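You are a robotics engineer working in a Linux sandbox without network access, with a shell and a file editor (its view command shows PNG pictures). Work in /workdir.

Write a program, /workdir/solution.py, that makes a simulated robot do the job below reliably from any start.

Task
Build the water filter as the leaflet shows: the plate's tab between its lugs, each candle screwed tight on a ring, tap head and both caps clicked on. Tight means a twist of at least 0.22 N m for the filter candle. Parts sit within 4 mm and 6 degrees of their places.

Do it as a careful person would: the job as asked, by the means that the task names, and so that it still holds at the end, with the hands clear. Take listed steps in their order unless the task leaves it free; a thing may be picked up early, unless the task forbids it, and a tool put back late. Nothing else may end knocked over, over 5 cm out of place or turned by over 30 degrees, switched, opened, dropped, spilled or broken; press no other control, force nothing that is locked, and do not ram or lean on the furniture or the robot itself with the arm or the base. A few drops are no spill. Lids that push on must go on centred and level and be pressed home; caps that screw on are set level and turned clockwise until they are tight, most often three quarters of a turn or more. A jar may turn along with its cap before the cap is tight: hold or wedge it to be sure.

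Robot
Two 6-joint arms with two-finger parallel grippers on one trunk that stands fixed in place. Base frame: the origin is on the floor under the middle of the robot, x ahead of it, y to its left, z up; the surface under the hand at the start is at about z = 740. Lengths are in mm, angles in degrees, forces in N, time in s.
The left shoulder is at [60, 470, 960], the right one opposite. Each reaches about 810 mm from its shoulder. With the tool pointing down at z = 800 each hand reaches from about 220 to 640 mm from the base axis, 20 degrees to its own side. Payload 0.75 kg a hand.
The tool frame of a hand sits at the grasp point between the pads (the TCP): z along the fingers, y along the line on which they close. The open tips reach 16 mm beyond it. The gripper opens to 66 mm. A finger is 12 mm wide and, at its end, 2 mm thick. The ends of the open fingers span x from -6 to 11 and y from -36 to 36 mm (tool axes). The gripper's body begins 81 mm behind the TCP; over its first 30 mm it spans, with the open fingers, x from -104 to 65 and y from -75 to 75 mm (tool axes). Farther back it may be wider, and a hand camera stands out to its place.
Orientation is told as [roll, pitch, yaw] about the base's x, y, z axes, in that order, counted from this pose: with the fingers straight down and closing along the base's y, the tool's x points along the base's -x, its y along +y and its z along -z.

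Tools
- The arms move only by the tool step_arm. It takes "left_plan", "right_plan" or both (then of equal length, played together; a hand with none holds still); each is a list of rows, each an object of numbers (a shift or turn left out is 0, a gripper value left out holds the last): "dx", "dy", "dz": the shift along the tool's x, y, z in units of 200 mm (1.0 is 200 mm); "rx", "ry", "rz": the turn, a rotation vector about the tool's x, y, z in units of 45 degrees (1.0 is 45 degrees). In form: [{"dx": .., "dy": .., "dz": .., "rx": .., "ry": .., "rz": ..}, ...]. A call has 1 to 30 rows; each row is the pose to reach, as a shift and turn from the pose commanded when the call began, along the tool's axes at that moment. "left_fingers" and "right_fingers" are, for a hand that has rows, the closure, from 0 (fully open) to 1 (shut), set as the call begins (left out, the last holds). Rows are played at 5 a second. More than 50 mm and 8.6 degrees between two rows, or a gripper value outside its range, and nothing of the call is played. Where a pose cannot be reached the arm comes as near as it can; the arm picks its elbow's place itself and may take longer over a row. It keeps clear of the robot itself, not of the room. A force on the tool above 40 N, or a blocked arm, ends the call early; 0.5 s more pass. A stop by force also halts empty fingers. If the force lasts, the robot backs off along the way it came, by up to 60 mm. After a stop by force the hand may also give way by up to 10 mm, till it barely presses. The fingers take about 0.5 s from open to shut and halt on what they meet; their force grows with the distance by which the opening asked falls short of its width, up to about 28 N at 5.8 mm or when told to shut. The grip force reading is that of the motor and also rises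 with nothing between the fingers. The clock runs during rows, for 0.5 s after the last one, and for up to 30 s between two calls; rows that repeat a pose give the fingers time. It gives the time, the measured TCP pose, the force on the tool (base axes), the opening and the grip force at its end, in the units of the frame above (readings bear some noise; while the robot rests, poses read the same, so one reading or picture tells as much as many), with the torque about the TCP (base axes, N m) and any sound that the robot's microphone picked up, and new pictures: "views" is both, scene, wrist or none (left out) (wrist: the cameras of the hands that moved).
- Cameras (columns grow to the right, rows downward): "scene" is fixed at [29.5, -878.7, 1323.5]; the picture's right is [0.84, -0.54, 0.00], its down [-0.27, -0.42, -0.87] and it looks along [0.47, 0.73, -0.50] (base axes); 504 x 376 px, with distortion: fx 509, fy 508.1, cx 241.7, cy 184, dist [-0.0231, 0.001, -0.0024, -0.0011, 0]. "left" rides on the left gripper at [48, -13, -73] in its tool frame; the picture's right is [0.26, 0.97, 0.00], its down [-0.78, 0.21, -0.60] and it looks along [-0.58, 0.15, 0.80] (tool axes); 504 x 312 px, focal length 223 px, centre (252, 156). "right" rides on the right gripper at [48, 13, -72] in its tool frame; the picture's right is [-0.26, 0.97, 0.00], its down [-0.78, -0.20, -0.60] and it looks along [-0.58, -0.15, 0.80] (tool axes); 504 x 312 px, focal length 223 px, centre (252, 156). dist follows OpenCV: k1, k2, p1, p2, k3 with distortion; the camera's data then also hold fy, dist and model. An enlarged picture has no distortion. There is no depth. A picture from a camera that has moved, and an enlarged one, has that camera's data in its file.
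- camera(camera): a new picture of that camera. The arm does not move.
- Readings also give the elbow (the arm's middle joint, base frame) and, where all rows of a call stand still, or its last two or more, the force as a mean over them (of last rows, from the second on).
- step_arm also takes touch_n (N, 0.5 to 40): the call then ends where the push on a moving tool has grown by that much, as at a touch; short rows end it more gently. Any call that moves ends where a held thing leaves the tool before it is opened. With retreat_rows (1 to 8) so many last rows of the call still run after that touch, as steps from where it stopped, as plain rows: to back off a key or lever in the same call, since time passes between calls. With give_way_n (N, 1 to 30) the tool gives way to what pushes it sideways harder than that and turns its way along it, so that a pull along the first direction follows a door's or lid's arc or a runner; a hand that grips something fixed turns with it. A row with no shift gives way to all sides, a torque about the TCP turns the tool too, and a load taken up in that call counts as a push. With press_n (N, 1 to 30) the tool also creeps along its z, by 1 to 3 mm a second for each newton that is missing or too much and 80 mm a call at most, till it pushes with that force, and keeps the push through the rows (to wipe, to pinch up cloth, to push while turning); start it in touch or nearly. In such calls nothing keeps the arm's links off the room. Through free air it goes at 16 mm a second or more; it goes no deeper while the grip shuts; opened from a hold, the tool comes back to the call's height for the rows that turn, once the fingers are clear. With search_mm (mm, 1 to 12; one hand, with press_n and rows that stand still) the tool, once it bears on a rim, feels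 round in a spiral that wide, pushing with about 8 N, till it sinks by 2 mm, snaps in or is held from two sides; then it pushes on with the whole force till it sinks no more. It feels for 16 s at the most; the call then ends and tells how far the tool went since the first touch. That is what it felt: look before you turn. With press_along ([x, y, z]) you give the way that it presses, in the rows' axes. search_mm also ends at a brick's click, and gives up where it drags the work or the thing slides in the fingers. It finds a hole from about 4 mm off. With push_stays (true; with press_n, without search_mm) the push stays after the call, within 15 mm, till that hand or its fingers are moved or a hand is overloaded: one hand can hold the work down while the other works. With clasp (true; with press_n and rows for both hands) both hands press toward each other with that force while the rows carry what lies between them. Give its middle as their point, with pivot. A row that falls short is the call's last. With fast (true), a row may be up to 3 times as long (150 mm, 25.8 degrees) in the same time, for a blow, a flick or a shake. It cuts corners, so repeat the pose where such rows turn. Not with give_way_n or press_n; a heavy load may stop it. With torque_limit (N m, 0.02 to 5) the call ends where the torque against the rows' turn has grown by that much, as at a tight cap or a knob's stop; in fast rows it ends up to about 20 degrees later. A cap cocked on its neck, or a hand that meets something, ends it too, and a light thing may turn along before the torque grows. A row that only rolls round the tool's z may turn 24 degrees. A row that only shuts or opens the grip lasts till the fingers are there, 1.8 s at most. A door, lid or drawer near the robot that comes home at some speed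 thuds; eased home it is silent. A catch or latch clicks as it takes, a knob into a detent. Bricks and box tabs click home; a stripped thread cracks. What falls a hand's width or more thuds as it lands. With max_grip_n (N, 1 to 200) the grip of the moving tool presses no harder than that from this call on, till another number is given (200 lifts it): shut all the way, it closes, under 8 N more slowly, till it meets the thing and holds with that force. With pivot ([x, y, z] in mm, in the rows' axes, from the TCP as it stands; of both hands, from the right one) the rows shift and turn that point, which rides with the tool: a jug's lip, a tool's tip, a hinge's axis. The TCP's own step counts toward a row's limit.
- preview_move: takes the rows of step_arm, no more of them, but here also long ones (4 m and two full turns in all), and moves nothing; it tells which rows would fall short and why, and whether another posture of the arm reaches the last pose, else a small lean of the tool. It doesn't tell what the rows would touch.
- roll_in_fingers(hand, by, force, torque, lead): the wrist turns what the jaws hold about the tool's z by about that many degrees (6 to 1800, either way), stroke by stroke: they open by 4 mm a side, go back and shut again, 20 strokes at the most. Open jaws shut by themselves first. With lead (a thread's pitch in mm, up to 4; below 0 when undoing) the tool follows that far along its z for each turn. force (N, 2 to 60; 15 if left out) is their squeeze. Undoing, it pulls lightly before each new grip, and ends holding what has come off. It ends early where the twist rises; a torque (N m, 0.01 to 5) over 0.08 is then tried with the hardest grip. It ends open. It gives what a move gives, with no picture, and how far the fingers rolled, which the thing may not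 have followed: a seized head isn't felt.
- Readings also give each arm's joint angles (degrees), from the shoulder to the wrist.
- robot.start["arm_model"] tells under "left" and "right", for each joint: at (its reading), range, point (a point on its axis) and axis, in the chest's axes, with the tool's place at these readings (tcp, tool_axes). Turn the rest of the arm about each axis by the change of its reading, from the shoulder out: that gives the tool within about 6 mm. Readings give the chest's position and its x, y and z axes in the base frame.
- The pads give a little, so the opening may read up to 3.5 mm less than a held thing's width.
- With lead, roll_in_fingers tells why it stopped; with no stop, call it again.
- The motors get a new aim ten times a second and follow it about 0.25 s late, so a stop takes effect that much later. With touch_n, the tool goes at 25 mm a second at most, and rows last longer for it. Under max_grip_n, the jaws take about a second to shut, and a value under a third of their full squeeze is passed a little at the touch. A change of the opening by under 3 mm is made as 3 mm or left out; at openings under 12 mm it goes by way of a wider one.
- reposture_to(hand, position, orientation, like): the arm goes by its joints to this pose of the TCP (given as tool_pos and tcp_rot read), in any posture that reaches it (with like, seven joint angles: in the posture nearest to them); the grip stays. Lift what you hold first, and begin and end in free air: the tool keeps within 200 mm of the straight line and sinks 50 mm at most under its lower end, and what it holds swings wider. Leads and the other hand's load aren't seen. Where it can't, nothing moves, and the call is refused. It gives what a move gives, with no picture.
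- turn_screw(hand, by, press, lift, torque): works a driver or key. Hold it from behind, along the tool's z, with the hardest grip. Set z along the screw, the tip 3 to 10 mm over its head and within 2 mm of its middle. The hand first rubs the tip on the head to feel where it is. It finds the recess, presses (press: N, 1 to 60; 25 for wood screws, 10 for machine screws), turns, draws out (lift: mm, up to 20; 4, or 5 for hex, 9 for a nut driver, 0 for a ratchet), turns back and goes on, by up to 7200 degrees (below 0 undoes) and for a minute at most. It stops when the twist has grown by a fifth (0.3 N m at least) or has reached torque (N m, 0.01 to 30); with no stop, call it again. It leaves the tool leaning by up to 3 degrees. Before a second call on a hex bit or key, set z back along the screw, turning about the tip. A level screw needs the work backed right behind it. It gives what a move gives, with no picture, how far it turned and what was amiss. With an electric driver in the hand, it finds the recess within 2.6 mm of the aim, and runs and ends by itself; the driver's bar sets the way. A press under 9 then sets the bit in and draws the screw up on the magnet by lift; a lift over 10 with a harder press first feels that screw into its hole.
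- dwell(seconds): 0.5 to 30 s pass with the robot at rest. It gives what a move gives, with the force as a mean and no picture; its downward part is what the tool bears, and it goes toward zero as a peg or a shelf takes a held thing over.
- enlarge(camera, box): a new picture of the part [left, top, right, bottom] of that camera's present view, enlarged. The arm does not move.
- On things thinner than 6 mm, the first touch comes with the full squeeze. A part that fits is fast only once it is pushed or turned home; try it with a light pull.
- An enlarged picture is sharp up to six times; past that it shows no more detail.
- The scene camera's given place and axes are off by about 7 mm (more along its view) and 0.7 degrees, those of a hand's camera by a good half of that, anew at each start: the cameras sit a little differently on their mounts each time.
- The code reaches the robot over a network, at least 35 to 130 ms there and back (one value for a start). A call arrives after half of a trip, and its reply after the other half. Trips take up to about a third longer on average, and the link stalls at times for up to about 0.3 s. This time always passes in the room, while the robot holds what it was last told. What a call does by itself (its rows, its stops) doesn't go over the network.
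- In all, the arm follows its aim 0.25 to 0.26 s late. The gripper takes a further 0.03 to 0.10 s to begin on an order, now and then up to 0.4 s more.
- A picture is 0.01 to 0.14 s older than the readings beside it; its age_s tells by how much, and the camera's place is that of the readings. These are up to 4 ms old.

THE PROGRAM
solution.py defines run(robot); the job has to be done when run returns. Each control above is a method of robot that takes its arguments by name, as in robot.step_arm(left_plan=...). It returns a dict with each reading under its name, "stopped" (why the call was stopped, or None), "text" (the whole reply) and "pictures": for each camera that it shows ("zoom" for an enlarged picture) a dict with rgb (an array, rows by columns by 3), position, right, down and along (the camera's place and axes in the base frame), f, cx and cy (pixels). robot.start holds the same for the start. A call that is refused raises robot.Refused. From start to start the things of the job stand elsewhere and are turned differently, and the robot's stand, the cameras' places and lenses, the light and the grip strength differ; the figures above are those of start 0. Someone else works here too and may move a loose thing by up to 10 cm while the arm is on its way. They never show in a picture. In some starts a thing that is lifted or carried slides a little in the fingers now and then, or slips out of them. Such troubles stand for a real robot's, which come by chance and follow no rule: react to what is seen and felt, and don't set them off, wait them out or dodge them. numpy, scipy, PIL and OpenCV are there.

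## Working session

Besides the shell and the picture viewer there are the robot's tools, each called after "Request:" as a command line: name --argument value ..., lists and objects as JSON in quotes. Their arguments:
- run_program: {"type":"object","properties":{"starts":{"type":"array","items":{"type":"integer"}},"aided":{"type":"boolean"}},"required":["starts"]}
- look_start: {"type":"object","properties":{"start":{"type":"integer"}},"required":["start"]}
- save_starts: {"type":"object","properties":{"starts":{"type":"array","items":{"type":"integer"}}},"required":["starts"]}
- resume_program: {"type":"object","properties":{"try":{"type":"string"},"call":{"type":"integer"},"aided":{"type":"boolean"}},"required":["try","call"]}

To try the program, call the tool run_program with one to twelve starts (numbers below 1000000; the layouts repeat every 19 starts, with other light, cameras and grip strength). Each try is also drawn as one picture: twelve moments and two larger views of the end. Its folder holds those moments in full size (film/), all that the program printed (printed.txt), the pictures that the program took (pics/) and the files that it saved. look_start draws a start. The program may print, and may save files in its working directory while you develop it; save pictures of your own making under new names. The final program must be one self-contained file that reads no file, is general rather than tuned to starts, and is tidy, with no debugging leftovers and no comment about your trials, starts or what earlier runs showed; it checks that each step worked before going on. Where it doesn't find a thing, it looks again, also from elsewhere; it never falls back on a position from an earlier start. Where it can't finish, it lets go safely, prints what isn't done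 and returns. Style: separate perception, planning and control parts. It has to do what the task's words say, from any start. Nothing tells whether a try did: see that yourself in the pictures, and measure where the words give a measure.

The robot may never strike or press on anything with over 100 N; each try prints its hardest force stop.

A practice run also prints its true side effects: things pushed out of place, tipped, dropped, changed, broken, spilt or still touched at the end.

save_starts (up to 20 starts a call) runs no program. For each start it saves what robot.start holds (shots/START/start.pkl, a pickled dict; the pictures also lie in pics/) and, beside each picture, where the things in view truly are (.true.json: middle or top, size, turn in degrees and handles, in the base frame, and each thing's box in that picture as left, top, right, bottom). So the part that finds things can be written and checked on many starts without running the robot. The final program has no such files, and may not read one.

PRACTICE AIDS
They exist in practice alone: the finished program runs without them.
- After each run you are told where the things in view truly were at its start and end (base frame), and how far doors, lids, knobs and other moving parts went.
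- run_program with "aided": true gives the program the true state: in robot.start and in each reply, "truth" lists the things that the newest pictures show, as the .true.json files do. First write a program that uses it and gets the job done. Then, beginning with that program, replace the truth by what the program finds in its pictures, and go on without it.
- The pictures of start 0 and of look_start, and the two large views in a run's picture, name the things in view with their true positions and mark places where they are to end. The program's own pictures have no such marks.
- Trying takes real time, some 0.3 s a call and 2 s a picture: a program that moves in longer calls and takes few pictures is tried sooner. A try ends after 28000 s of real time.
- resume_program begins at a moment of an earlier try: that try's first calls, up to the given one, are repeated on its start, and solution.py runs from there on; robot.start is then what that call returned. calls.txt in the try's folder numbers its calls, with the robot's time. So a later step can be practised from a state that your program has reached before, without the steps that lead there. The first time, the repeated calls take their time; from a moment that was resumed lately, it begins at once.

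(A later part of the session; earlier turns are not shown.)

```bash
cd /workdir && wc -l src2/*.py && cat /tmp/t2.py
```

```text
   203 src2/arm.py
    78 src2/calib.py
    25 src2/dev.py
   109 src2/devlog.py
    80 src2/exp1.py
    37 src2/exp2.py
    15 src2/exp3.py
   202 src2/find.py
    41 src2/fing.py
   169 src2/geom.py
    35 src2/harness.py
   134 src2/haul.py
   162 src2/job.py
    64 src2/kin.py
   223 src2/move.py
    90 src2/parts.py
   262 src2/plan.py
   300 src2/room.py
   356 src2/shapes.py
   125 src2/watch.py
   353 src2/work.py
  3063 total
import sys; sys.path[:0]=['/workdir/src2','/workdir']
from job import *
from dev import *
import harness
job=harness.load('/workdir/runs/049_start40/fail_371.pkl',None)
room=job.room; tank=room.the('tank'); print(show(tank.pose), show(room.board))
lane=Lane(room,job.right,job.arms); print(lane.path[:8])
for arm in job.arms:
    for c,g in ways_to_take(room,arm,tank,tank.pose,rise=0.0,elbow=34.0)[:8]:
        print(arm.side,'%.1f'%c,g.family,posture(arm,tank.pose@g.pose))

arm=job.right
res=[]
for g in GRASPS['tank']:
    T=tank.pose@g.pose; q=arm.linkage.inverse(T)
    if q is not None and q[2]>30:
        pts,r=arm_balls(arm,q,g.opening); n=2*len(FINGER_BALLS)
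        d=tank.shape.distance(apply(inverse(tank.pose),pts[n:]))-r[n:]
        qb=arm.linkage.inverse(g.drawn_back(T))
        res.append((q[2],g.family,round(heading(T[:3,3]-tank.pose[:3,3])),q,qb is not None and round(qb[2]),posture(arm,T) is not None,round(d.min(),1),int(d.argmin()),round(gap_to(room.obstacles([tank]),pts,r),1)))
for r in sorted(res,key=lambda r:-r[0])[:22]: print(*r[1:])
print(arm.linkage.limits.T)
```

```bash
cd /workdir && cat src2/haul.py && cat src2/plan.py
```

```text
from plan import *
from scipy.ndimage import gaussian_filter1d
from scipy.sparse import csgraph, csr_matrix

# =============================================================================
# Planning: sliding the tank, which is too heavy to carry, to where one arm can reach all over it
# =============================================================================

TANK_RADIUS, TRAY = 89.0, (vec(80.0, -39.0), vec(164.5, 39.0))
LANE_GRID = np.arange(-120.0, 111.0, 10.0), np.arange(-720.0, 201.0, 10.0), np.arange(0.0, 360.0, 7.5)
LEAST_ELBOW = 42.0


def footprint_gap(points):
    """How far points in the tank's frame are from the ground that it covers."""
    to_tray = np.linalg.norm(points - np.clip(points, *TRAY), axis=-1)
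    return np.minimum(np.linalg.norm(points, axis=-1) - TANK_RADIUS, to_tray)


def site_cost(room, arm, T):
    """How awkward it would be to build on the tank at this pose; infinite unless it stands wholly on the table."""
    middle, socket = span(arm, apply(T, [np.zeros(3), SOCKET]))
    on_table = room.on_board(apply(T, SHAPES["tank"].hull))[:, 1].max() < -BOARD_HALF[1] - 4.0
    backed = room.on_board(apply(T, SOCKET))[0] > -BOARD_HALF[0] - 20.0
    return abs(middle - 375.0) + max(abs(socket - 380.0) - 70.0, 0.0) if on_table and backed else np.inf


def is_building_site(room, arm, tank):
    return tank.lean < 1.5 and site_cost(room, arm, tank.pose) < 55.0


class Lane:
    """The cheapest way for the tank to a building site, round what is fixed and through few loose parts."""

    def __init__(self, room, builder, arms):
        self.room, self.tank = room, room.the("tank")
        x, y, yaw = np.meshgrid(*LANE_GRID, indexing="ij")
        self.states = np.stack([x, y, yaw], -1).reshape(-1, 3)
        spots = apply(room.board, self.states * [1.0, 1.0, 0.0])
        toll = 1.0 + np.maximum(np.min([span(arm, spots) for arm in arms], axis=0) - 670.0, 0.0) / 15.0
        held = [part for part in room.parts if any(norm((place_of(stay.pose) - part.centre)[:2]) < 8.0 for _, stay in room.holders)]
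        self.loose = [part for part in room.parts if part is not self.tank and part not in held]
        gaps = self._gaps(room.things([self.tank, *self.loose]) + [room.leaflet], self.states)
        toll += 2.0 * ramp(gaps, 32.0, 8.0) ** 2 + 30.0 * ramp(gaps, 8.0, 0.0)
        for part in self.loose:
            toll += ramp(self._gaps([(part.shape, part.pose)], self.states), 30.0, 12.0) * (0.8 + 3.0 * (part.kind in KEYED))
        self.path = self._cheapest(toll, builder, np.abs(span(builder, spots) - 375.0) < 30.0)

    def _gaps(self, things, states):
        """For each state (x, y and turn in the board's frame) how far the tank is from the nearest thing."""
        gaps = np.full(len(states), 60.0)
        for shape, T in things:
            outline = outline_of(shape, inverse(self.room.board) @ T)
            near = np.nonzero((np.abs(states[:, :2] - outline.mean(0)) < np.ptp(outline, axis=0) / 2 + 230.0).all(1))[0]
            cosine, sine = np.cos(np.radians(states[near, 2])), np.sin(np.radians(states[near, 2]))
            for point in np.vstack([outline, outline.mean(0)]):
                dx, dy = (point - states[near, :2]).T
                gaps[near] = np.minimum(gaps[near], footprint_gap(np.c_[cosine * dx + sine * dy, cosine * dy - sine * dx]))
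        return gaps

    def _cheapest(self, toll, builder, in_reach):
        number = np.arange(len(toll)).reshape([len(axis) for axis in LANE_GRID])
        here, there, costs = [], [], []
        for step in [step for step in itertools.product((-1, 0, 1), repeat=3) if step > (0, 0, 0)]:
            a, b = number.ravel(), np.roll(number, step, (0, 1, 2)).ravel()
            joined_up = np.abs(self.states[a, :2] - self.states[b, :2]).max(1) < 15.0
            here, there = here + [a[joined_up]], there + [b[joined_up]]
            length = norm(step[:2]) + 1.0 * abs(step[2]) if any(step[:2]) else 3.0
            costs.append(5.0 * length * (toll[here[-1]] + toll[there[-1]]))
        graph = csr_matrix((np.concatenate(costs), (np.concatenate(here), np.concatenate(there))), (len(toll),) * 2)
        T = inverse(self.room.board) @ self.tank.pose
        start = np.r_[T[:2, 3], yaw_of(T)]
        first = np.argmin(np.linalg.norm(self.states[:, :2] - start[:2], axis=1) + np.abs(wrap(self.states[:, 2] - start[2])))
        totals, previous = csgraph.dijkstra(graph, False, first, return_predecessors=True)
        ends = np.nonzero(in_reach & (self.states[:, 1] < -BOARD_HALF[1] - TANK_RADIUS))[0]
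        totals = totals[ends] + 40.0 * toll[ends]
        best = np.inf, None
        for k in np.argsort(totals):
            if totals[k] < best[0]:
                extra = site_cost(self.room, builder, shifted(self.pose_at(self.states[ends[k]]), [0.0, 14.0, 0.0]))
                best = min(best, (totals[k] + 4.0 * extra + 1000.0 * (extra > 30.0), ends[k]), key=lambda end: end[0])
        if best[1] is None:
            raise Setback("there is no place to build the filter")
        way = [best[1]]
        while previous[way[-1]] >= 0:
            way.append(previous[way[-1]])
        path = np.vstack([start, self.states[way[-2::-1]]])
        path[:, 2] = np.degrees(np.unwrap(np.radians(path[:, 2])))
        return np.vstack([gaussian_filter1d(path, 1.3, axis=0, mode="nearest")[1:-1], path[-1]])

    def pose_at(self, state):
        """The tank's pose in a state, at the height at which it stands now."""
        return slid(pose(UP * self.room.ground(place_of(self.tank.pose), 40.0)),
                    self.room.board @ pose([*state[:2], 0.0], rot_z(state[2])))

    def blockers(self):
        """The loose parts that are in the way."""
        return [part for part in self.loose if self._gaps([(part.shape, part.pose)], self.path).min() < 12.0]

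    def ground_taken(self):
        return [(self.tank.shape, self.pose_at(state)) for state in [*self.path[:-1:4], self.path[-1]]]

    def on_step(self, T):
        """Whether the tank would hang over the board's edge at this pose."""
        ys = self.room.on_board(apply(T, self.tank.shape.hull))[:, 1]
        return self.room.on_board(place_of(T))[1] < 45.0 - BOARD_HALF[1] and ys.max() > -BOARD_HALF[1] - 4.0

    def _stretch(self, arm, grasp, poses):
        """The cost of each step for as long as the arm can go along with this grasp."""
        before, q, costs = self.tank.pose, posture(arm, self.tank.pose @ grasp.pose), []
        for T in poses:
            last, q = q, posture(arm, T @ grasp.pose)
            if q is None or q[2] < LEAST_ELBOW or np.abs(q - last).max() > 20.0:
                break
            pull, lever = unit(place_of(T) - place_of(before)), unit((T[:3, :3] @ place_of(grasp.pose)) * [1.0, 1.0, 0.0])
            costs.append(5.0 * (1.0 - pull @ lever) + 8.0 * norm(np.cross(pull, lever)) + 0.3 * max(0.0, 60.0 - q[2]))
            before = T
        return costs

    def next_drag(self, arms):
        """The arm, the grasp and the tank's poses for the best first stretch of the lane."""
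        room, tank, best = self.room, self.tank, (np.inf, None)
        poses = [self.pose_at(state) for state in self.path]
        for arm in arms:
            for cost, grasp in ways_to_take(room, arm, tank, tank.pose, rise=0.0, elbow=LEAST_ELBOW):
                steps = self._stretch(arm, grasp, poses[:14 if grasp.tilt > 40.0 else 40])
                options = [(0.5 * cost + np.mean(steps[:n]) + 200.0 / n * (n < len(poses)) + 30.0 * self.on_step(poses[n - 1]), n)
                           for n in range(min(3, len(poses)), len(steps) + 1)]
                for total, n in sorted(options):
                    if total < best[0] and reach_cost(room, arm, tank, poses[n - 1], grasp, 0.0, LEAST_ELBOW - 6.0) is not None:
                        best = total, (arm, grasp, poses[:n])
        if best[1] is None:
            raise Setback("no arm can slide the tank from where it is")
        return best[1]
from room import *

# =============================================================================
# Planning: grasps, seats and places to set things down
# =============================================================================

FINGERTIP, PAD_MIDDLE, WALL_THICKNESS = 16.4, 3.0, 3.4


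class Grasp:
    """A tool pose in a part's frame. Grasps of one family differ only by a turn about the part's axis."""

    def __init__(self, family, T, width, penalty=0.0):
        self.family, self.pose, self.width, self.penalty = family, T, width, penalty
        self.tilt = angle_between(axis_of(T), -UP)
        self.opening = min(max(width + 18.0, 36.0), FULL_OPENING)
        self.on_wall = width == WALL_THICKNESS

    def drawn_back(self, tool):
        """The tool pose from which the fingers come: straight over a wall, or else back along the fingers."""
        return shifted(tool, axis_of(tool @ inverse(self.pose)) * 60.0 if self.on_wall else -axis_of(tool) * 50.0)


def tool_at(point, depth, azimuth, tilt, across=PAD_MIDDLE):
    """The tool pose that has a point between its pads, at some depth behind the fingertips."""
    R = tool_axes(azimuth, tilt)
    return pose(point - R @ [across, 0.0, FINGERTIP - depth], R)


def top_grasps(lowest, depth, width, most=55, across=PAD_MIDDLE, penalty=0.0):
    """Grasps across a round part from above, with the fingertips down to the given height on it."""
    tilts = [tilt for tilt in range(-55, 56, 5) if abs(tilt) <= most and (tilt % 10 == 0 or abs(tilt) > 30)]
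    heights = {tilt: lowest + depth * bearing(tilt)[0] + 5.0 * abs(bearing(tilt)[1]) for tilt in tilts}
    return [Grasp(("top", lowest, tilt), tool_at(UP * heights[tilt], depth, azimuth, tilt, across), width, penalty)
            for tilt in tilts for azimuth in range(0, 360, 15)]


def body_grasps(height, depth, width):
    """Grasps across a round part at a slant, to turn it over."""
    return [Grasp(("body", side * tilt), tool_at(UP * height, depth, azimuth, side * tilt), width)
            for tilt in (20, 35, 45, 55, 70, 90, 110, 135, 150) for side in (-1, 1) for azimuth in range(0, 360, 15)]


def wall_grasps(radius, top, depth, tilts, skip=0, penalty=0.0):
    """Grasps on the wall of an open vessel that lean along the rim; the pads lie along the chord that they cover."""
    grasps = []
    for tilt, side in itertools.product(tilts, (-1, 1)):
        height, chord = top - depth / 2 * bearing(tilt)[0], side * (90.0 - 7.0 * min(tilt / 52.0, 1.15) ** 3)
        grasps += [Grasp(("wall", side, tilt), tool_at(bearing(angle) * radius + UP * height, depth / 2, angle + chord, tilt),
                         WALL_THICKNESS, penalty) for angle in range(skip, 361 - max(skip, 1), 10)]
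    return grasps


WALL_TILTS = (-30, -15, 0, 15, 25, 35, 45, 52)
GRASPS = {
    "tank": wall_grasps(79.8, 185.0, 44.0, WALL_TILTS, 40) + wall_grasps(79.8, 185.0, 36.0, (60, 66), 40, penalty=6.0),
    "barrel": wall_grasps(80.0, 135.0, 26.0, WALL_TILTS),
    "plate": top_grasps(27.0, 16.0, 13.4),
    "lid": top_grasps(15.0, 7.0, 55.6),
    "ring": top_grasps(-1.5, 3.8, 34.0, most=40) + top_grasps(0.3, 2.0, 34.0, most=30, penalty=3.0),
    "candle": top_grasps(62.0, 18.0, 47.8, most=0, across=0.0) + body_grasps(62.0, 16.0, 47.8),
    "strainer": top_grasps(35.5, 3.5, 47.0) + body_grasps(26.0, 12.0, 56.4),
    "dust cap": top_grasps(2.5, 5.0, 56.0) + body_grasps(8.0, 5.0, 56.0),
    "tap head": top_grasps(13.5, 5.0, 29.4) + body_grasps(18.0, 6.0, 29.4),
    "vent cap": top_grasps(2.5, 6.0, 22.0) + body_grasps(8.0, 6.0, 22.0),
}


def reach_cost(room, arm, part, T, grasp, rise=40.0, elbow=None, deck=0.0):
    """How awkward it is to hold the part at pose T with this grasp, and to come and go; None if it can't be done."""
    tool = T @ grasp.pose
    tilt = angle_between(axis_of(tool), -UP)
    if tilt > (68.0 if part.kind == "tank" else 57.0) or abs(tool[2, 1]) > 0.45:
        return None
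    postures = [posture(arm, X) for X in (tool, shifted(tool, UP * rise), grasp.drawn_back(tool))]
    least = 42.0 if elbow is None else elbow
    if any(q is None or q[2] < least - 6.0 for q in postures) or postures[0][2] < least or np.ptp(postures, axis=0).max() > 60.0:
        return None
    obstacles, fingers = room.obstacles([part]), 2 * len(FINGER_BALLS)
    points, radii = arm_balls(arm, postures[0], grasp.opening)
    above = points[:, 2] - radii - room.ground(points)
    if min(above[:fingers].min(), (points[:fingers, 2] - radii[:fingers]).min() - deck) < -1.2:
        return None
    points[:fingers, 2] += 6.0
    gap = min(above[fingers:].min() - 3.0, gap_to(obstacles, points, radii, 18.0))
    if gap > 2.5:
        gap = min(gap, gap_to([(part.shape, T)], points[fingers:], radii[fingers:], 18.0),
                  gap_to(obstacles, *arm_balls(arm, postures[2], grasp.opening), 18.0))
    if gap <= 2.5:
        return None
    _, _, bent, twist, bend, roll = postures[0]
    bent = min(q[2] for q in postures)
    return (grasp.penalty + 18.0 - gap + 0.12 * tilt + 12.0 * abs(tool[2, 1]) + 0.25 * max(0.0, 70.0 - bent) + 0.6 * max(0.0, 48.0 - bent)
            + 0.03 * abs(twist) + 0.3 * max(0.0, 30.0 - bend) + 0.015 * abs(roll) + 0.1 * max(0.0, abs(roll) - 130.0))


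def ways_to_take(room, arm, part, T, grasps=None, **limits):
    """The grasps that work on the part at pose T, with their costs, best first."""
    deck = room.support(place_of(T))
    deck *= deck > BOARD_TOP
    costs = [(reach_cost(room, arm, part, T, grasp, deck=deck, **limits), grasp) for grasp in grasps or GRASPS[part.kind]]
    return sorted([way for way in costs if way[0] is not None], key=lambda way: way[0])


class Goal:
    """Where a part is to go: a pose, or any turn of it about its own axis."""

    def __init__(self, T, any_turn, rise=40.0, most_tilt=180.0):
        self.pose, self.any_turn, self.rise, self.most_tilt = T, any_turn, rise, most_tilt
        self.known = {}

    def way(self, room, arm, part, grasp):
        """The cost and the tool pose of the best way to get there with this grasp, or None."""
        key = arm.side, grasp.family if self.any_turn else grasp
            poses = [self.pose @ pose(R=rot_z(a)) for a in (range(0, 360, 15) if self.any_turn else [0])]
            ways = [(reach_cost(room, arm, part, T, grasp, self.rise), T @ grasp.pose)
                    for T in poses if grasp.tilt <= self.most_tilt]
            self.known[key] = min([way for way in ways if way[0] is not None], key=lambda way: way[0], default=None)


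def way_as_held(room, arm, goal):
    """The way to a goal for a part as it lies in the hand; the fingers may come to rest a little before the part does."""
    grasp = Grasp(None, inverse(arm.in_hand), arm.grasp.width)
    for height in (0.0, 3.0, 6.0):
        way = Goal(shifted(goal.pose, UP * height), goal.any_turn, goal.rise, goal.most_tilt + 6.0).way(room, arm, arm.held, grasp)
        if way is not None:
            return way
    return None


class Transfer:
    """One arm takes a part with a grasp and brings it to a goal, where the tool has the given pose."""

    def __init__(self, cost, arm, grasp, goal, tool):
        self.cost, self.arm, self.grasp, self.goal, self.tool = cost, arm, grasp, goal, tool

    @property
    def result(self):
        return self.tool @ inverse(self.grasp.pose)


def best_transfer(room, arm, part, ways, goal):
    best = None
    for cost, grasp in ways:
        if best is not None and cost >= best.cost:
            break
        way = goal.way(room, arm, part, grasp)
        if way is not None and (best is None or cost + way[0] < best.cost):
            best = Transfer(cost + way[0], arm, grasp, goal, way[1])
    return best


def free_spots(room, part):
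    """Level places on the board and on the table beside it where the part fits, each with its gap to other things."""
    radius = part.shape.rings[:, 2].max()
    x, y = np.meshgrid(np.arange(-270.0, 151.0, 10.0), np.arange(-1000.0, 401.0, 10.0))
    x, y = x.ravel(), y.ravel()
    foot = min(radius, 25.0) + 8.0
    to_edges = np.sort(BOARD_HALF - np.abs(np.c_[x, y]))
    on_board = (to_edges[:, 0] > foot) & (to_edges[:, 1] > radius)
    beside = (y < -BOARD_HALF[1] - radius - 15.0) & (y > TABLE_SEAM + foot + 15.0) & (x > -200.0 + radius)
    beside |= (y < TABLE_SEAM - foot - 15.0) & (x > -280.0 + radius)
    spots = apply(room.board, np.c_[x, y, np.where(on_board, 0.0, TABLE_TOP - BOARD_TOP)][on_board | beside])
    gaps = np.full(len(spots), 60.0)
    strays = room.strays()
    for k, (shape, T) in enumerate([*strays, *room.things([part]), *room.reserved]):
        outline = outline_of(shape, T)
        offsets = spots[:, None, :2] - outline
        sides = np.roll(outline, -1, axis=0) - outline
        inside = (sides[:, 0] * offsets[..., 1] - sides[:, 1] * offsets[..., 0] > 0.0).all(1)
        elbow_room = 25.0 * (shape is SHAPES["tank"]) + 100.0 * (k < len(strays))
        gaps = np.minimum(gaps, np.linalg.norm(offsets, axis=2).min(1) * ~inside - radius - elbow_room)
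    return spots[gaps > 7.0], gaps[gaps > 7.0]


def spread_out(spots, costs, apart, count):
    """The cheapest spots that lie some way apart."""
    chosen = []
    for k in np.argsort(costs):
        if len(chosen) < count and all(norm(spots[k] - spots[j]) >= apart for j in chosen):
            chosen.append(k)
    return chosen


def span(arm, points):
    return np.linalg.norm((points - arm.linkage.shoulder)[..., :2], axis=-1)


def fits_at(room, part, T, gap=6.0):
    skin = apply(T, part.shape.skin)
    return gap_to(room.obstacles([part]), skin, np.zeros(len(skin))) > gap


def seat_goal(room, seat):
    return Goal(room.seat_pose(seat), seat.kind not in KEYED, seat.rise, 7.0 if seat.screws else 21.0 if seat.clicks or seat.kind == "barrel" else 41.0)


def grasp_in_seat(room, arm, part, seat):
    """The best grasp with which to press or screw a part that has entered its seat."""
    most_tilt = seat_goal(room, seat).most_tilt
    ways = ways_to_take(room, arm, part, part.pose, [grasp for grasp in GRASPS[part.kind] if grasp.tilt <= most_tilt])
    if not ways:
        raise Setback(f"the {part.kind} cannot be taken where it sits")
    return ways[0][1]


def resting_goals(room, arm, builder, part, lean, count):
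    """Goals for a part at this lean, where the arm can leave it and the builder can take it."""
    spots, gaps = free_spots(room, part)
    costs = np.maximum(span(builder, spots), 450.0) + 1.5 * np.maximum(span(arm, spots) - 580.0, 0.0) - 1.5 * gaps
    costs += 0.1 * np.linalg.norm(spots - part.centre, axis=1) + 2.0 * np.maximum(300.0 - span(builder, spots), 0.0)
    for k in spread_out(spots, costs, 35.0, count):
        for yaw in range(0, 360, 30) if lean or part.kind in KEYED else [0]:
            T = rest_pose(part.shape, spots[k], lean, yaw)
            if fits_at(room, part, T):
                yield Goal(T, part.kind not in KEYED)


def dark_goals(room, arm, part):
    """Goals on the board with as much bare board round them as there is."""
    spots, gaps = free_spots(room, part)
    insets = (BOARD_HALF - np.abs(room.on_board(spots)[:, :2])).min(1)
    costs = np.maximum(span(arm, spots), 450.0) - 2.0 * np.minimum(insets, 130.0) - 2.0 * gaps
    return [Goal(rest_pose(part.shape, spots[k]), True) for k in spread_out(spots, costs, 50.0, 5) if insets[k] > 0.0]


def next_transfer(room, arms, builder, part, goal):
    """The transfer that brings a part to its goal, or else to a rest from which the way there is shorter; or None.

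    With no goal, the part is to stand upright at a rest where the builder can take it with ease.
    """
    ways = {arm: ways_to_take(room, arm, part, part.pose) for arm in arms if span(arm, part.centre) < 900.0}
    direct = goal and best_transfer(room, builder, part, ways.get(builder, []), goal)
    if direct is not None and direct.cost < 30.0:
        return direct
    best = (np.inf, None) if direct is None else (direct.cost - 12.0, direct)
    for lean in sorted((0.0, *OTHER_RESTS.get(part.kind, ()))):
        if best[1] is not None and lean or lean > part.lean + 15.0:
            break
        for arm in [arm for arm in ways if ways[arm]]:
            for rest in resting_goals(room, arm, builder, part, lean, 2 if lean else 5):
                first = best_transfer(room, arm, part, ways[arm], rest)
                if first is not None and first.cost < best[0]:
                    onward = onward_cost(room, builder, part, rest.pose, goal)
                    best = min(best, (first.cost + onward, first), key=lambda option: option[0])
    return best[1]


def onward_cost(room, builder, part, T, goal):
    """The cost of the builder's next transfer from pose T, or a high one that grows with what is left to do."""
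    lean = angle_between(axis_of(T), UP)
    ways = ways_to_take(room, builder, part, T)
    if lean < 1.0 and goal is None and ways:
        return ways[0][0]
    if lean < 1.0 and goal is not None:
        onward = best_transfer(room, builder, part, ways, goal)
        if onward is not None:
            return onward.cost
    costs = [cost for cost, grasp in ways if grasp.tilt < 56.0]
    return 100.0 + lean + min(costs, default=50.0 + span(builder, place_of(T)) / 5.0)
```

```bash
cd /workdir && cat src2/work.py
```

```text
from move import *

# =============================================================================
# Control: taking, carrying and fitting parts
# =============================================================================

GRIP = {"ring": 6.0}
TANK_DRAG = 4.0
PITCH, THREAD, STROKE = 2.0, 1080.0, 240.0
TIGHT = 0.34  # N m above the twist of a candle that runs free, which leaves a margin over the 0.22 that are asked for

# Shifts and turns of a part, one after the other, when it lands on the rim of its seat.
PECKS = ([np.zeros(6)] * 2 + [np.r_[bearing(a) * 1.5, 0.0, 0.0, 1.5 * (-1) ** k] for k, a in enumerate((0, 180, 120, 300, 240, 60))]
         + [np.r_[bearing(a) * 3.0, 0.0, 0.0, 0.0] for a in (0, 180, 90, 270, 45, 225, 135, 315)])


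def aligned(arm, goal, any_turn):
    """The tool pose near the present one that has the held part at the goal pose."""
    held = (arm.tool @ arm.in_hand)[:3, :3]
    R = rot_between(held[:, 2], axis_of(goal)) @ held if any_turn else goal[:3, :3]
    return pose(place_of(goal), R) @ inverse(arm.in_hand)


def height_over(arm, T, axis):
    return float((place_of(arm.tool) - place_of(T)) @ axis)


class Worker(Scout):
    """The two arms at work. The right one builds; the left one brings what the right cannot reach."""

    # ----- taking

    def confirm(self, arm, part, slack, steady):
        """Measures a part that is about to be taken; a plan that was made for it holds only if it has kept still."""
        before = part.pose
        if not self.watcher.measure(arm, part, slack):
            part.lost = True
            raise Setback(f"the {part.kind} is not where it was")
        change = difference(part.pose @ part.stay.middle, before @ part.stay.middle)
        if norm(change[:3]) > steady or angle_between(axis_of(part.pose), axis_of(before)) > steady:
            raise Setback(f"the {part.kind} has moved")

    def review(self, part):
        """Looks from above whether a part and its tall neighbours are still where they were."""
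        arm = self.arm_for(part.centre)
        self.look_at(arm, part, max(240.0, 2.4 * part.shape.size))
        part.renew()
        self.confirm(arm, part, 20.0, 30.0)
        for neighbour in self.watcher.missing_neighbours(arm, part.centre):
            neighbour.lost = True
        self.find_lost()

    def approach(self, arm, part, grasp):
        """Goes to just before a grasp, measuring the part from afar and from close by where the camera shows it."""
        tool, slack = part.pose @ grasp.pose, 15.0
        arm.open()
        for distance in (min(2.0 * part.shape.size - 30.0, 130.0), min(part.shape.size + 20.0, 75.0)):
            q = posture(arm, shifted(tool, -axis_of(tool) * distance))
            if distance > 60.0 and q is not None and free_gap(self.room, arm, q) > 6.0:
                self.travel(arm, q)
                self.confirm(arm, part, slack, 0.7 * slack)
                slack = 10.0
                break
        self.travel(arm, posture(arm, grasp.drawn_back(part.pose @ grasp.pose)))
        in_view = self.watcher.share_seen(arm, part, arm.tool) > 0.25
        if in_view:
            self.confirm(arm, part, slack, 0.7 * slack)
        arm.settle(grasp.drawn_back(part.pose @ grasp.pose), 1.5, 3)
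        arm.open(grasp.opening)
        if in_view and self.watcher.share_seen(arm, part, arm.tool) > 0.2:
            self.confirm(arm, part, 8.0, 3.0)

    def take_hold(self, arm, part, grasp):
        self.approach(arm, part, grasp)
        tool = part.pose @ grasp.pose
        arm.glide(tool, step=8.0)
        arm.settle(tool, 0.8, 2)
        arm.shut(GRIP.get(part.kind, 200))
        arm.take(part, grasp)
        self.check_grip(arm)
        if arm.opening > grasp.width + (4.0 if grasp.on_wall else 1.5):
            self.let_go(arm, part.pose, LOOSE)
            raise Setback(f"the {part.kind} is askew between the fingers")

    def check_grip(self, arm):
        """Makes sure that the part is between the fingers; if it is not, it counts as lost."""
        part, width = arm.held, arm.grasp.width
        if not max(0.7 * width - 3.0, arm.empty_opening + 0.4) < arm.opening < width + 8.0:
            arm.release()
            self.lose(part, arm.tool @ arm.in_hand)
            raise Setback(f"the {part.kind} is not between the fingers")

    def lose(self, part, T):
        """Counts a part that has left the hand at pose T as lost, somewhere about the place below."""
        foot = apply(T, part.shape.skin)[:, 2].min()
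        part.expect(shifted(T, -UP * max(foot - self.room.support(place_of(T)), 0.0)), LOOSE)
        part.lost = True

    def pick(self, arm, part, grasp, rise=0.0):
        self.take_hold(arm, part, grasp)
        lifted = shifted(arm.tool, UP * max(rise, 45.0))
        arm.glide(lifted, step=8.0)
        self.check_grip(arm)
        arm.trim += np.clip(arm.line(lifted)[-1] - arm.joints, -1.5, 1.5)
        self.watcher.measure_in_hand(arm)

    # ----- carrying and leaving

    def hold_over(self, arm, goal):
        """Carries the held part to high above its goal."""
        way = way_as_held(self.room, arm, goal)
        if way is None:
            raise Setback(f"the {arm.held.kind} cannot be brought to its place as it is held")
        self.travel(arm, arm.linkage.inverse(shifted(way[1], UP * goal.rise)))
        self.check_grip(arm)
        return self.watcher.measure_in_hand(arm)

    def lower(self, arm, T, axis, beyond=7.0):
        """Goes down the axis, past pose T if need be, till the tool is held up; returns its height over T then."""
        aim = height = height_over(arm, T, axis)
        free = max(arm.force @ axis, 0.0)
        while height - aim < (2.5 if arm.force @ axis > free + 9.0 else 5.0) and height > -beyond:
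            aim -= 2.5
            arm.glide(shifted(T, axis * aim))
            height = height_over(arm, T, axis)
        return height

    def let_go(self, arm, expected, spread):
        """Opens the fingers with no push on the part, and draws them back."""
        arm.held.expect(expected, spread)
        arm.release()
        arm.glide(arm.grasp.drawn_back(arm.tool), step=10.0)

    def set_down(self, arm, goal):
        self.hold_over(arm, goal)
        tool = aligned(arm, goal.pose, goal.any_turn)
        arm.glide(shifted(tool, UP * 8.0), step=8.0)
        arm.settle(shifted(tool, UP * 6.0), 1.5, 1)
        self.lower(arm, tool, UP)
        rest = slid(tool @ arm.in_hand, arm.tool @ arm.in_hand)
        self.let_go(arm, rest, STANDING if angle_between(axis_of(rest), UP) < 1.0 else LOOSE)

    def put_away(self, arm):
        """Sets the held part down on any free place to which it can be brought as it is held."""
        part = arm.held
        if part.kind == "tank":
            return self.leave_tank(arm)
        for lean in (0.0, *OTHER_RESTS.get(part.kind, ())):
            for goal in resting_goals(self.room, arm, self.right, part, lean, 10):
                if way_as_held(self.room, arm, goal) is not None:
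                    return self.set_down(arm, goal)
        return self.let_down(arm)

    def let_down(self, arm):
        """Lowers the held part straight down till it rests on something, and leaves it there."""
        part = arm.held
        with contextlib.suppress(Setback):
            self.lower(arm, shifted(arm.tool, UP * (TABLE_TOP - lowest(arm, arm.joints))), UP)
        self.let_go(arm, arm.tool @ arm.in_hand, LOOSE)
        part.lost = True

    # ----- moving the tank

    def heave(self, arm, poses):
        """Goes through some poses with the tank in tow, and goes on after a stop that only friction has caused."""
        path = [arm.linkage.inverse(T) for T in poses]
        for _ in range(3):
            if any(q is None for q in path):
                raise Setback(f"the tank is beyond the {arm.side} arm's reach")
            try:
                return arm.follow(path, push=TANK_DRAG * unit((place_of(poses[-1]) - place_of(arm.tool)) * [1.0, 1.0, 0.0]) + UP * 2.0)
            except Setback:
                self.check_grip(arm)
                nearest = int(np.argmin([np.abs(q - arm.joints).max() for q in path]))
                path = path[min(nearest + 1, len(path) - 1):]
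        raise Setback("the tank is stuck")

    def drag(self, arm, grasp, poses):
        """Slides the tank through some poses; the hand makes up for how it turns between the fingers."""
        tank = self.room.the("tank")
        self.take_hold(arm, tank, grasp)
        slip = pose()
        for first in range(0, len(poses), 4):
            self.heave(arm, [T @ inverse(slip) @ grasp.pose for T in poses[first:first + 4]])
            self.check_grip(arm)
            self.watcher.measure_in_hand(arm)
            slip = inverse(slid(poses[0], arm.tool @ inverse(grasp.pose))) @ slid(poses[0], arm.tool @ arm.in_hand)
        self.leave_tank(arm)

    def leave_tank(self, arm):
        T = arm.tool @ arm.in_hand
        rest = slid(pose(UP * self.room.ground(place_of(T))), T)
        self.lower(arm, slid(rest @ arm.grasp.pose, arm.tool), UP, 2.0)
        self.let_go(arm, slid(rest, arm.tool @ arm.in_hand), LOOSE)

    # ----- fitting

    def lose_filter(self):
        for part in self.room.stack():
            part.lost = True
        raise Setback("the filter has moved")

    def measure_filter(self, arm, datum, steady):
        """Measures one part of the filter and has the others follow it."""
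        before, stay = datum.pose, datum.stay
        found = self.watcher.measure(arm, datum, 12.0, steady)
        if datum.stay is not stay:
            self.room.move_stack(before, datum.pose, [datum])
        return found

    def gauge(self, arm):
        """Measures a clear part in the hand over the dark board, against which alone its rim shows well."""
        for goal in dark_goals(self.room, arm, arm.held):
            if way_as_held(self.room, arm, goal) is not None and self.hold_over(arm, goal):
                return

    def hover(self, arm, seat):
        """Brings the held part to high over its seat, and makes sure of where the filter stands."""
        datum, clear = self.room.datum(), arm.held.shape.clear
        if clear:
            self.gauge(arm)
        self.hold_over(arm, seat_goal(self.room, seat))
        share = self.watcher.share_seen(arm, datum, arm.tool)
        if share > 0.15 and not self.measure_filter(arm, datum, 4.0 if clear else 2.0) and share > 0.3:
            self.lose_filter()
        goal = self.room.seat_pose(seat)
        arm.settle(shifted(aligned(arm, goal, seat.kind not in KEYED), axis_of(goal) * seat.rise), 1.5, 2)

    def hook_in(self, arm, seat, home):
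        """Dips the far side of a part that is held by its wall into the seat, and slides it on till the near side follows."""
        foot = place_of(home @ arm.in_hand)
        near = unit((place_of(home) - foot) * [1.0, 1.0, 0.0])
        dipped = turned(home, rot(np.cross(near, UP) * 2.5), foot + near * 82.0)
        short = shifted(dipped, near * 3.5)
        arm.settle(shifted(short, UP * (seat.entry + 14.0)), 0.6)
        arm.glide(shifted(short, UP * (seat.entry + 3.0)), step=4.0)
        arm.settle(shifted(short, UP * (seat.entry + 2.0)), 1.0, 2)
        arm.glide(shifted(dipped, UP * (seat.entry + 1.0) - near * 1.5), step=2.0)
        arm.glide(shifted(home, UP * 3.0 - near * 1.0), step=2.0)

    def peck(self, arm, seat, offset):
        """Lets the held part down once, at an offset from its seat; returns the tool's home pose if it has gone in."""
        goal, any_turn = self.room.seat_pose(seat), seat.kind not in KEYED
        axis = axis_of(goal)
        arm.glide(shifted(aligned(arm, goal, any_turn), axis * (seat.entry + 12.0)), step=10.0)
        self.check_grip(arm)
        self.watcher.measure_in_hand(arm)
        if angle_between(axis_of(arm.in_hand), axis_of(inverse(arm.grasp.pose))) > 18.0:
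            raise Setback(f"the {seat.kind} has turned between the fingers")
        home = aligned(arm, nudged(goal, offset, place_of(goal)), any_turn)
        if arm.grasp.on_wall:
            self.hook_in(arm, seat, home)
        else:
            arm.settle(shifted(home, axis * (seat.entry + 8.0)), 0.5)
            arm.glide(shifted(home, axis * (seat.entry + 4.0)))
            arm.settle(shifted(home, axis * (seat.entry + 3.0)), 0.7, 2)
        height = self.lower(arm, home, axis)
        if height <= -7.0:
            self.lose_filter()
        if seat.clicks and height < seat.entry - 1.5:
            self.press(arm, axis)
        return home if arm.clicked or height_over(arm, home, axis) < seat.inside else None

    def lift_out(self, arm, seat):
        """Lifts the held part straight up till it is clear of the filter."""
        left = seat.rise - (place_of(arm.tool @ arm.in_hand) - place_of(self.room.seat_pose(seat)))[2]
        arm.glide(shifted(arm.tool, UP * max(left, 5.0)), step=10.0)

    def insert(self, arm, seat):
        """Lets the held part down into its seat, feeling round for it if it lands on the rim."""
        self.hover(arm, seat)
        try:
            for offset in PECKS:
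                home = self.peck(arm, seat, offset)
                if home is not None:
                    return home
                if arm.held.shape.clear:
                    self.lift_out(arm, seat)
                    self.hover(arm, seat)
            raise Setback(f"the {seat.kind} does not go into its place")
        except Setback:
            if arm.held is not None:
                self.lift_out(arm, seat)
            raise

    def press(self, arm, axis):
        """Pushes harder and harder along the axis till a click is heard."""
        start, correction = arm.tool, np.zeros(6)
        for force in np.arange(9.0, 45.0, 3.0):
            if arm.clicked or arm.force @ axis > 33.0:
                break
            drift = difference(start, arm.tool)
            depth = drift[:3] @ axis
            correction += 0.5 * np.r_[drift[:3] - depth * axis, drift[3:]]
            arm.glide(shifted(nudged(start, correction, place_of(start)), -axis * (depth + 1.0)), push=-axis * force)
        return arm.clicked

    def regrip(self, arm, T):
        """Opens the fingers round the held part, winds the wrist back and takes hold again at about pose T."""
        arm.open(arm.grasp.width + 10.0)
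        arm.fix_aim()
        q = arm.line(T)[-1]
        q[5] = -arm.linkage.mirror * STROKE / 2
        arm.follow(joint_line(arm.joints, q))
        arm.settle(arm.linkage.forward(q), 0.8, 2)
        arm.shut()
        self.check_grip(arm)

    def tighten(self, arm, axis, free):
        """Turns on in small steps; tells whether the twist has grown to that of a tight candle."""
        twists = []
        for _ in range(16):
            arm.roll(0.8 if twists and twists[-1] > 0.12 else 1.5)
            twists.append(arm.moment @ axis - free)
            if len(twists) > 1 and min(twists[-2:]) > TIGHT - 0.08 and twists[-1] > TIGHT:
                return True
        return min(twists[-4:]) > TIGHT - 0.07

    def screw(self, arm, home, axis, left):
        """Screws the held candle down to its home pose, by about so many degrees, till it is tight."""
        foot = place_of(home @ arm.in_hand)
        centred = pose(foot + axis * ((place_of(home) - foot) @ axis), rot_between(axis_of(home), -axis) @ home[:3, :3])
        running = [0.08]
        while left > -THREAD:
            if arm.linkage.mirror * arm.joints[5] > STROKE / 2 - 45.0:
                self.regrip(arm, shifted(centred, axis * max(left, 0.0) / 360.0 * PITCH))
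            start, ending = arm.joints[5], left < 60.0
            if arm.aim_known:
                arm.follow([arm.joints], push=-axis * (12.0 if ending else 7.0))
            room_to_turn = STROKE / 2 + 30.0 - arm.linkage.mirror * start
            stopped = arm.roll(min(room_to_turn, 58.0 if ending else left - 30.0), 2.0 if ending else 8.3, torque_limit=0.22)
            left -= max(abs(arm.joints[5] - start), 20.0)
            free = float(np.median(running))
            if not stopped and arm.moment @ axis < free + 0.17:
                running.append(arm.moment @ axis)
            elif self.tighten(arm, axis, free):
                arm.open(arm.grasp.width + 10.0)
                return
        raise Setback("the candle does not get tight")

    def inspect(self, arm, part):
        """Measures a part on the filter from two sides, and the filter with it; tells whether the part is there."""
        room, datum = self.room, self.room.datum()
        datum.renew()
        seen = 0
        for wish in TWO_SIDES:
            self.look_at(arm, part, max(140.0, 2.0 * part.shape.size), wish)
            seen += self.watcher.measure(arm, part, 8.0, 8.0)
            if not part.shape.clear and self.watcher.share_seen(arm, datum, arm.tool) > 0.2:
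                before = datum.pose
                self.watcher.measure(arm, datum, 8.0, 8.0)
                room.move_stack(before, datum.pose, [datum])
        return seen > 0
```

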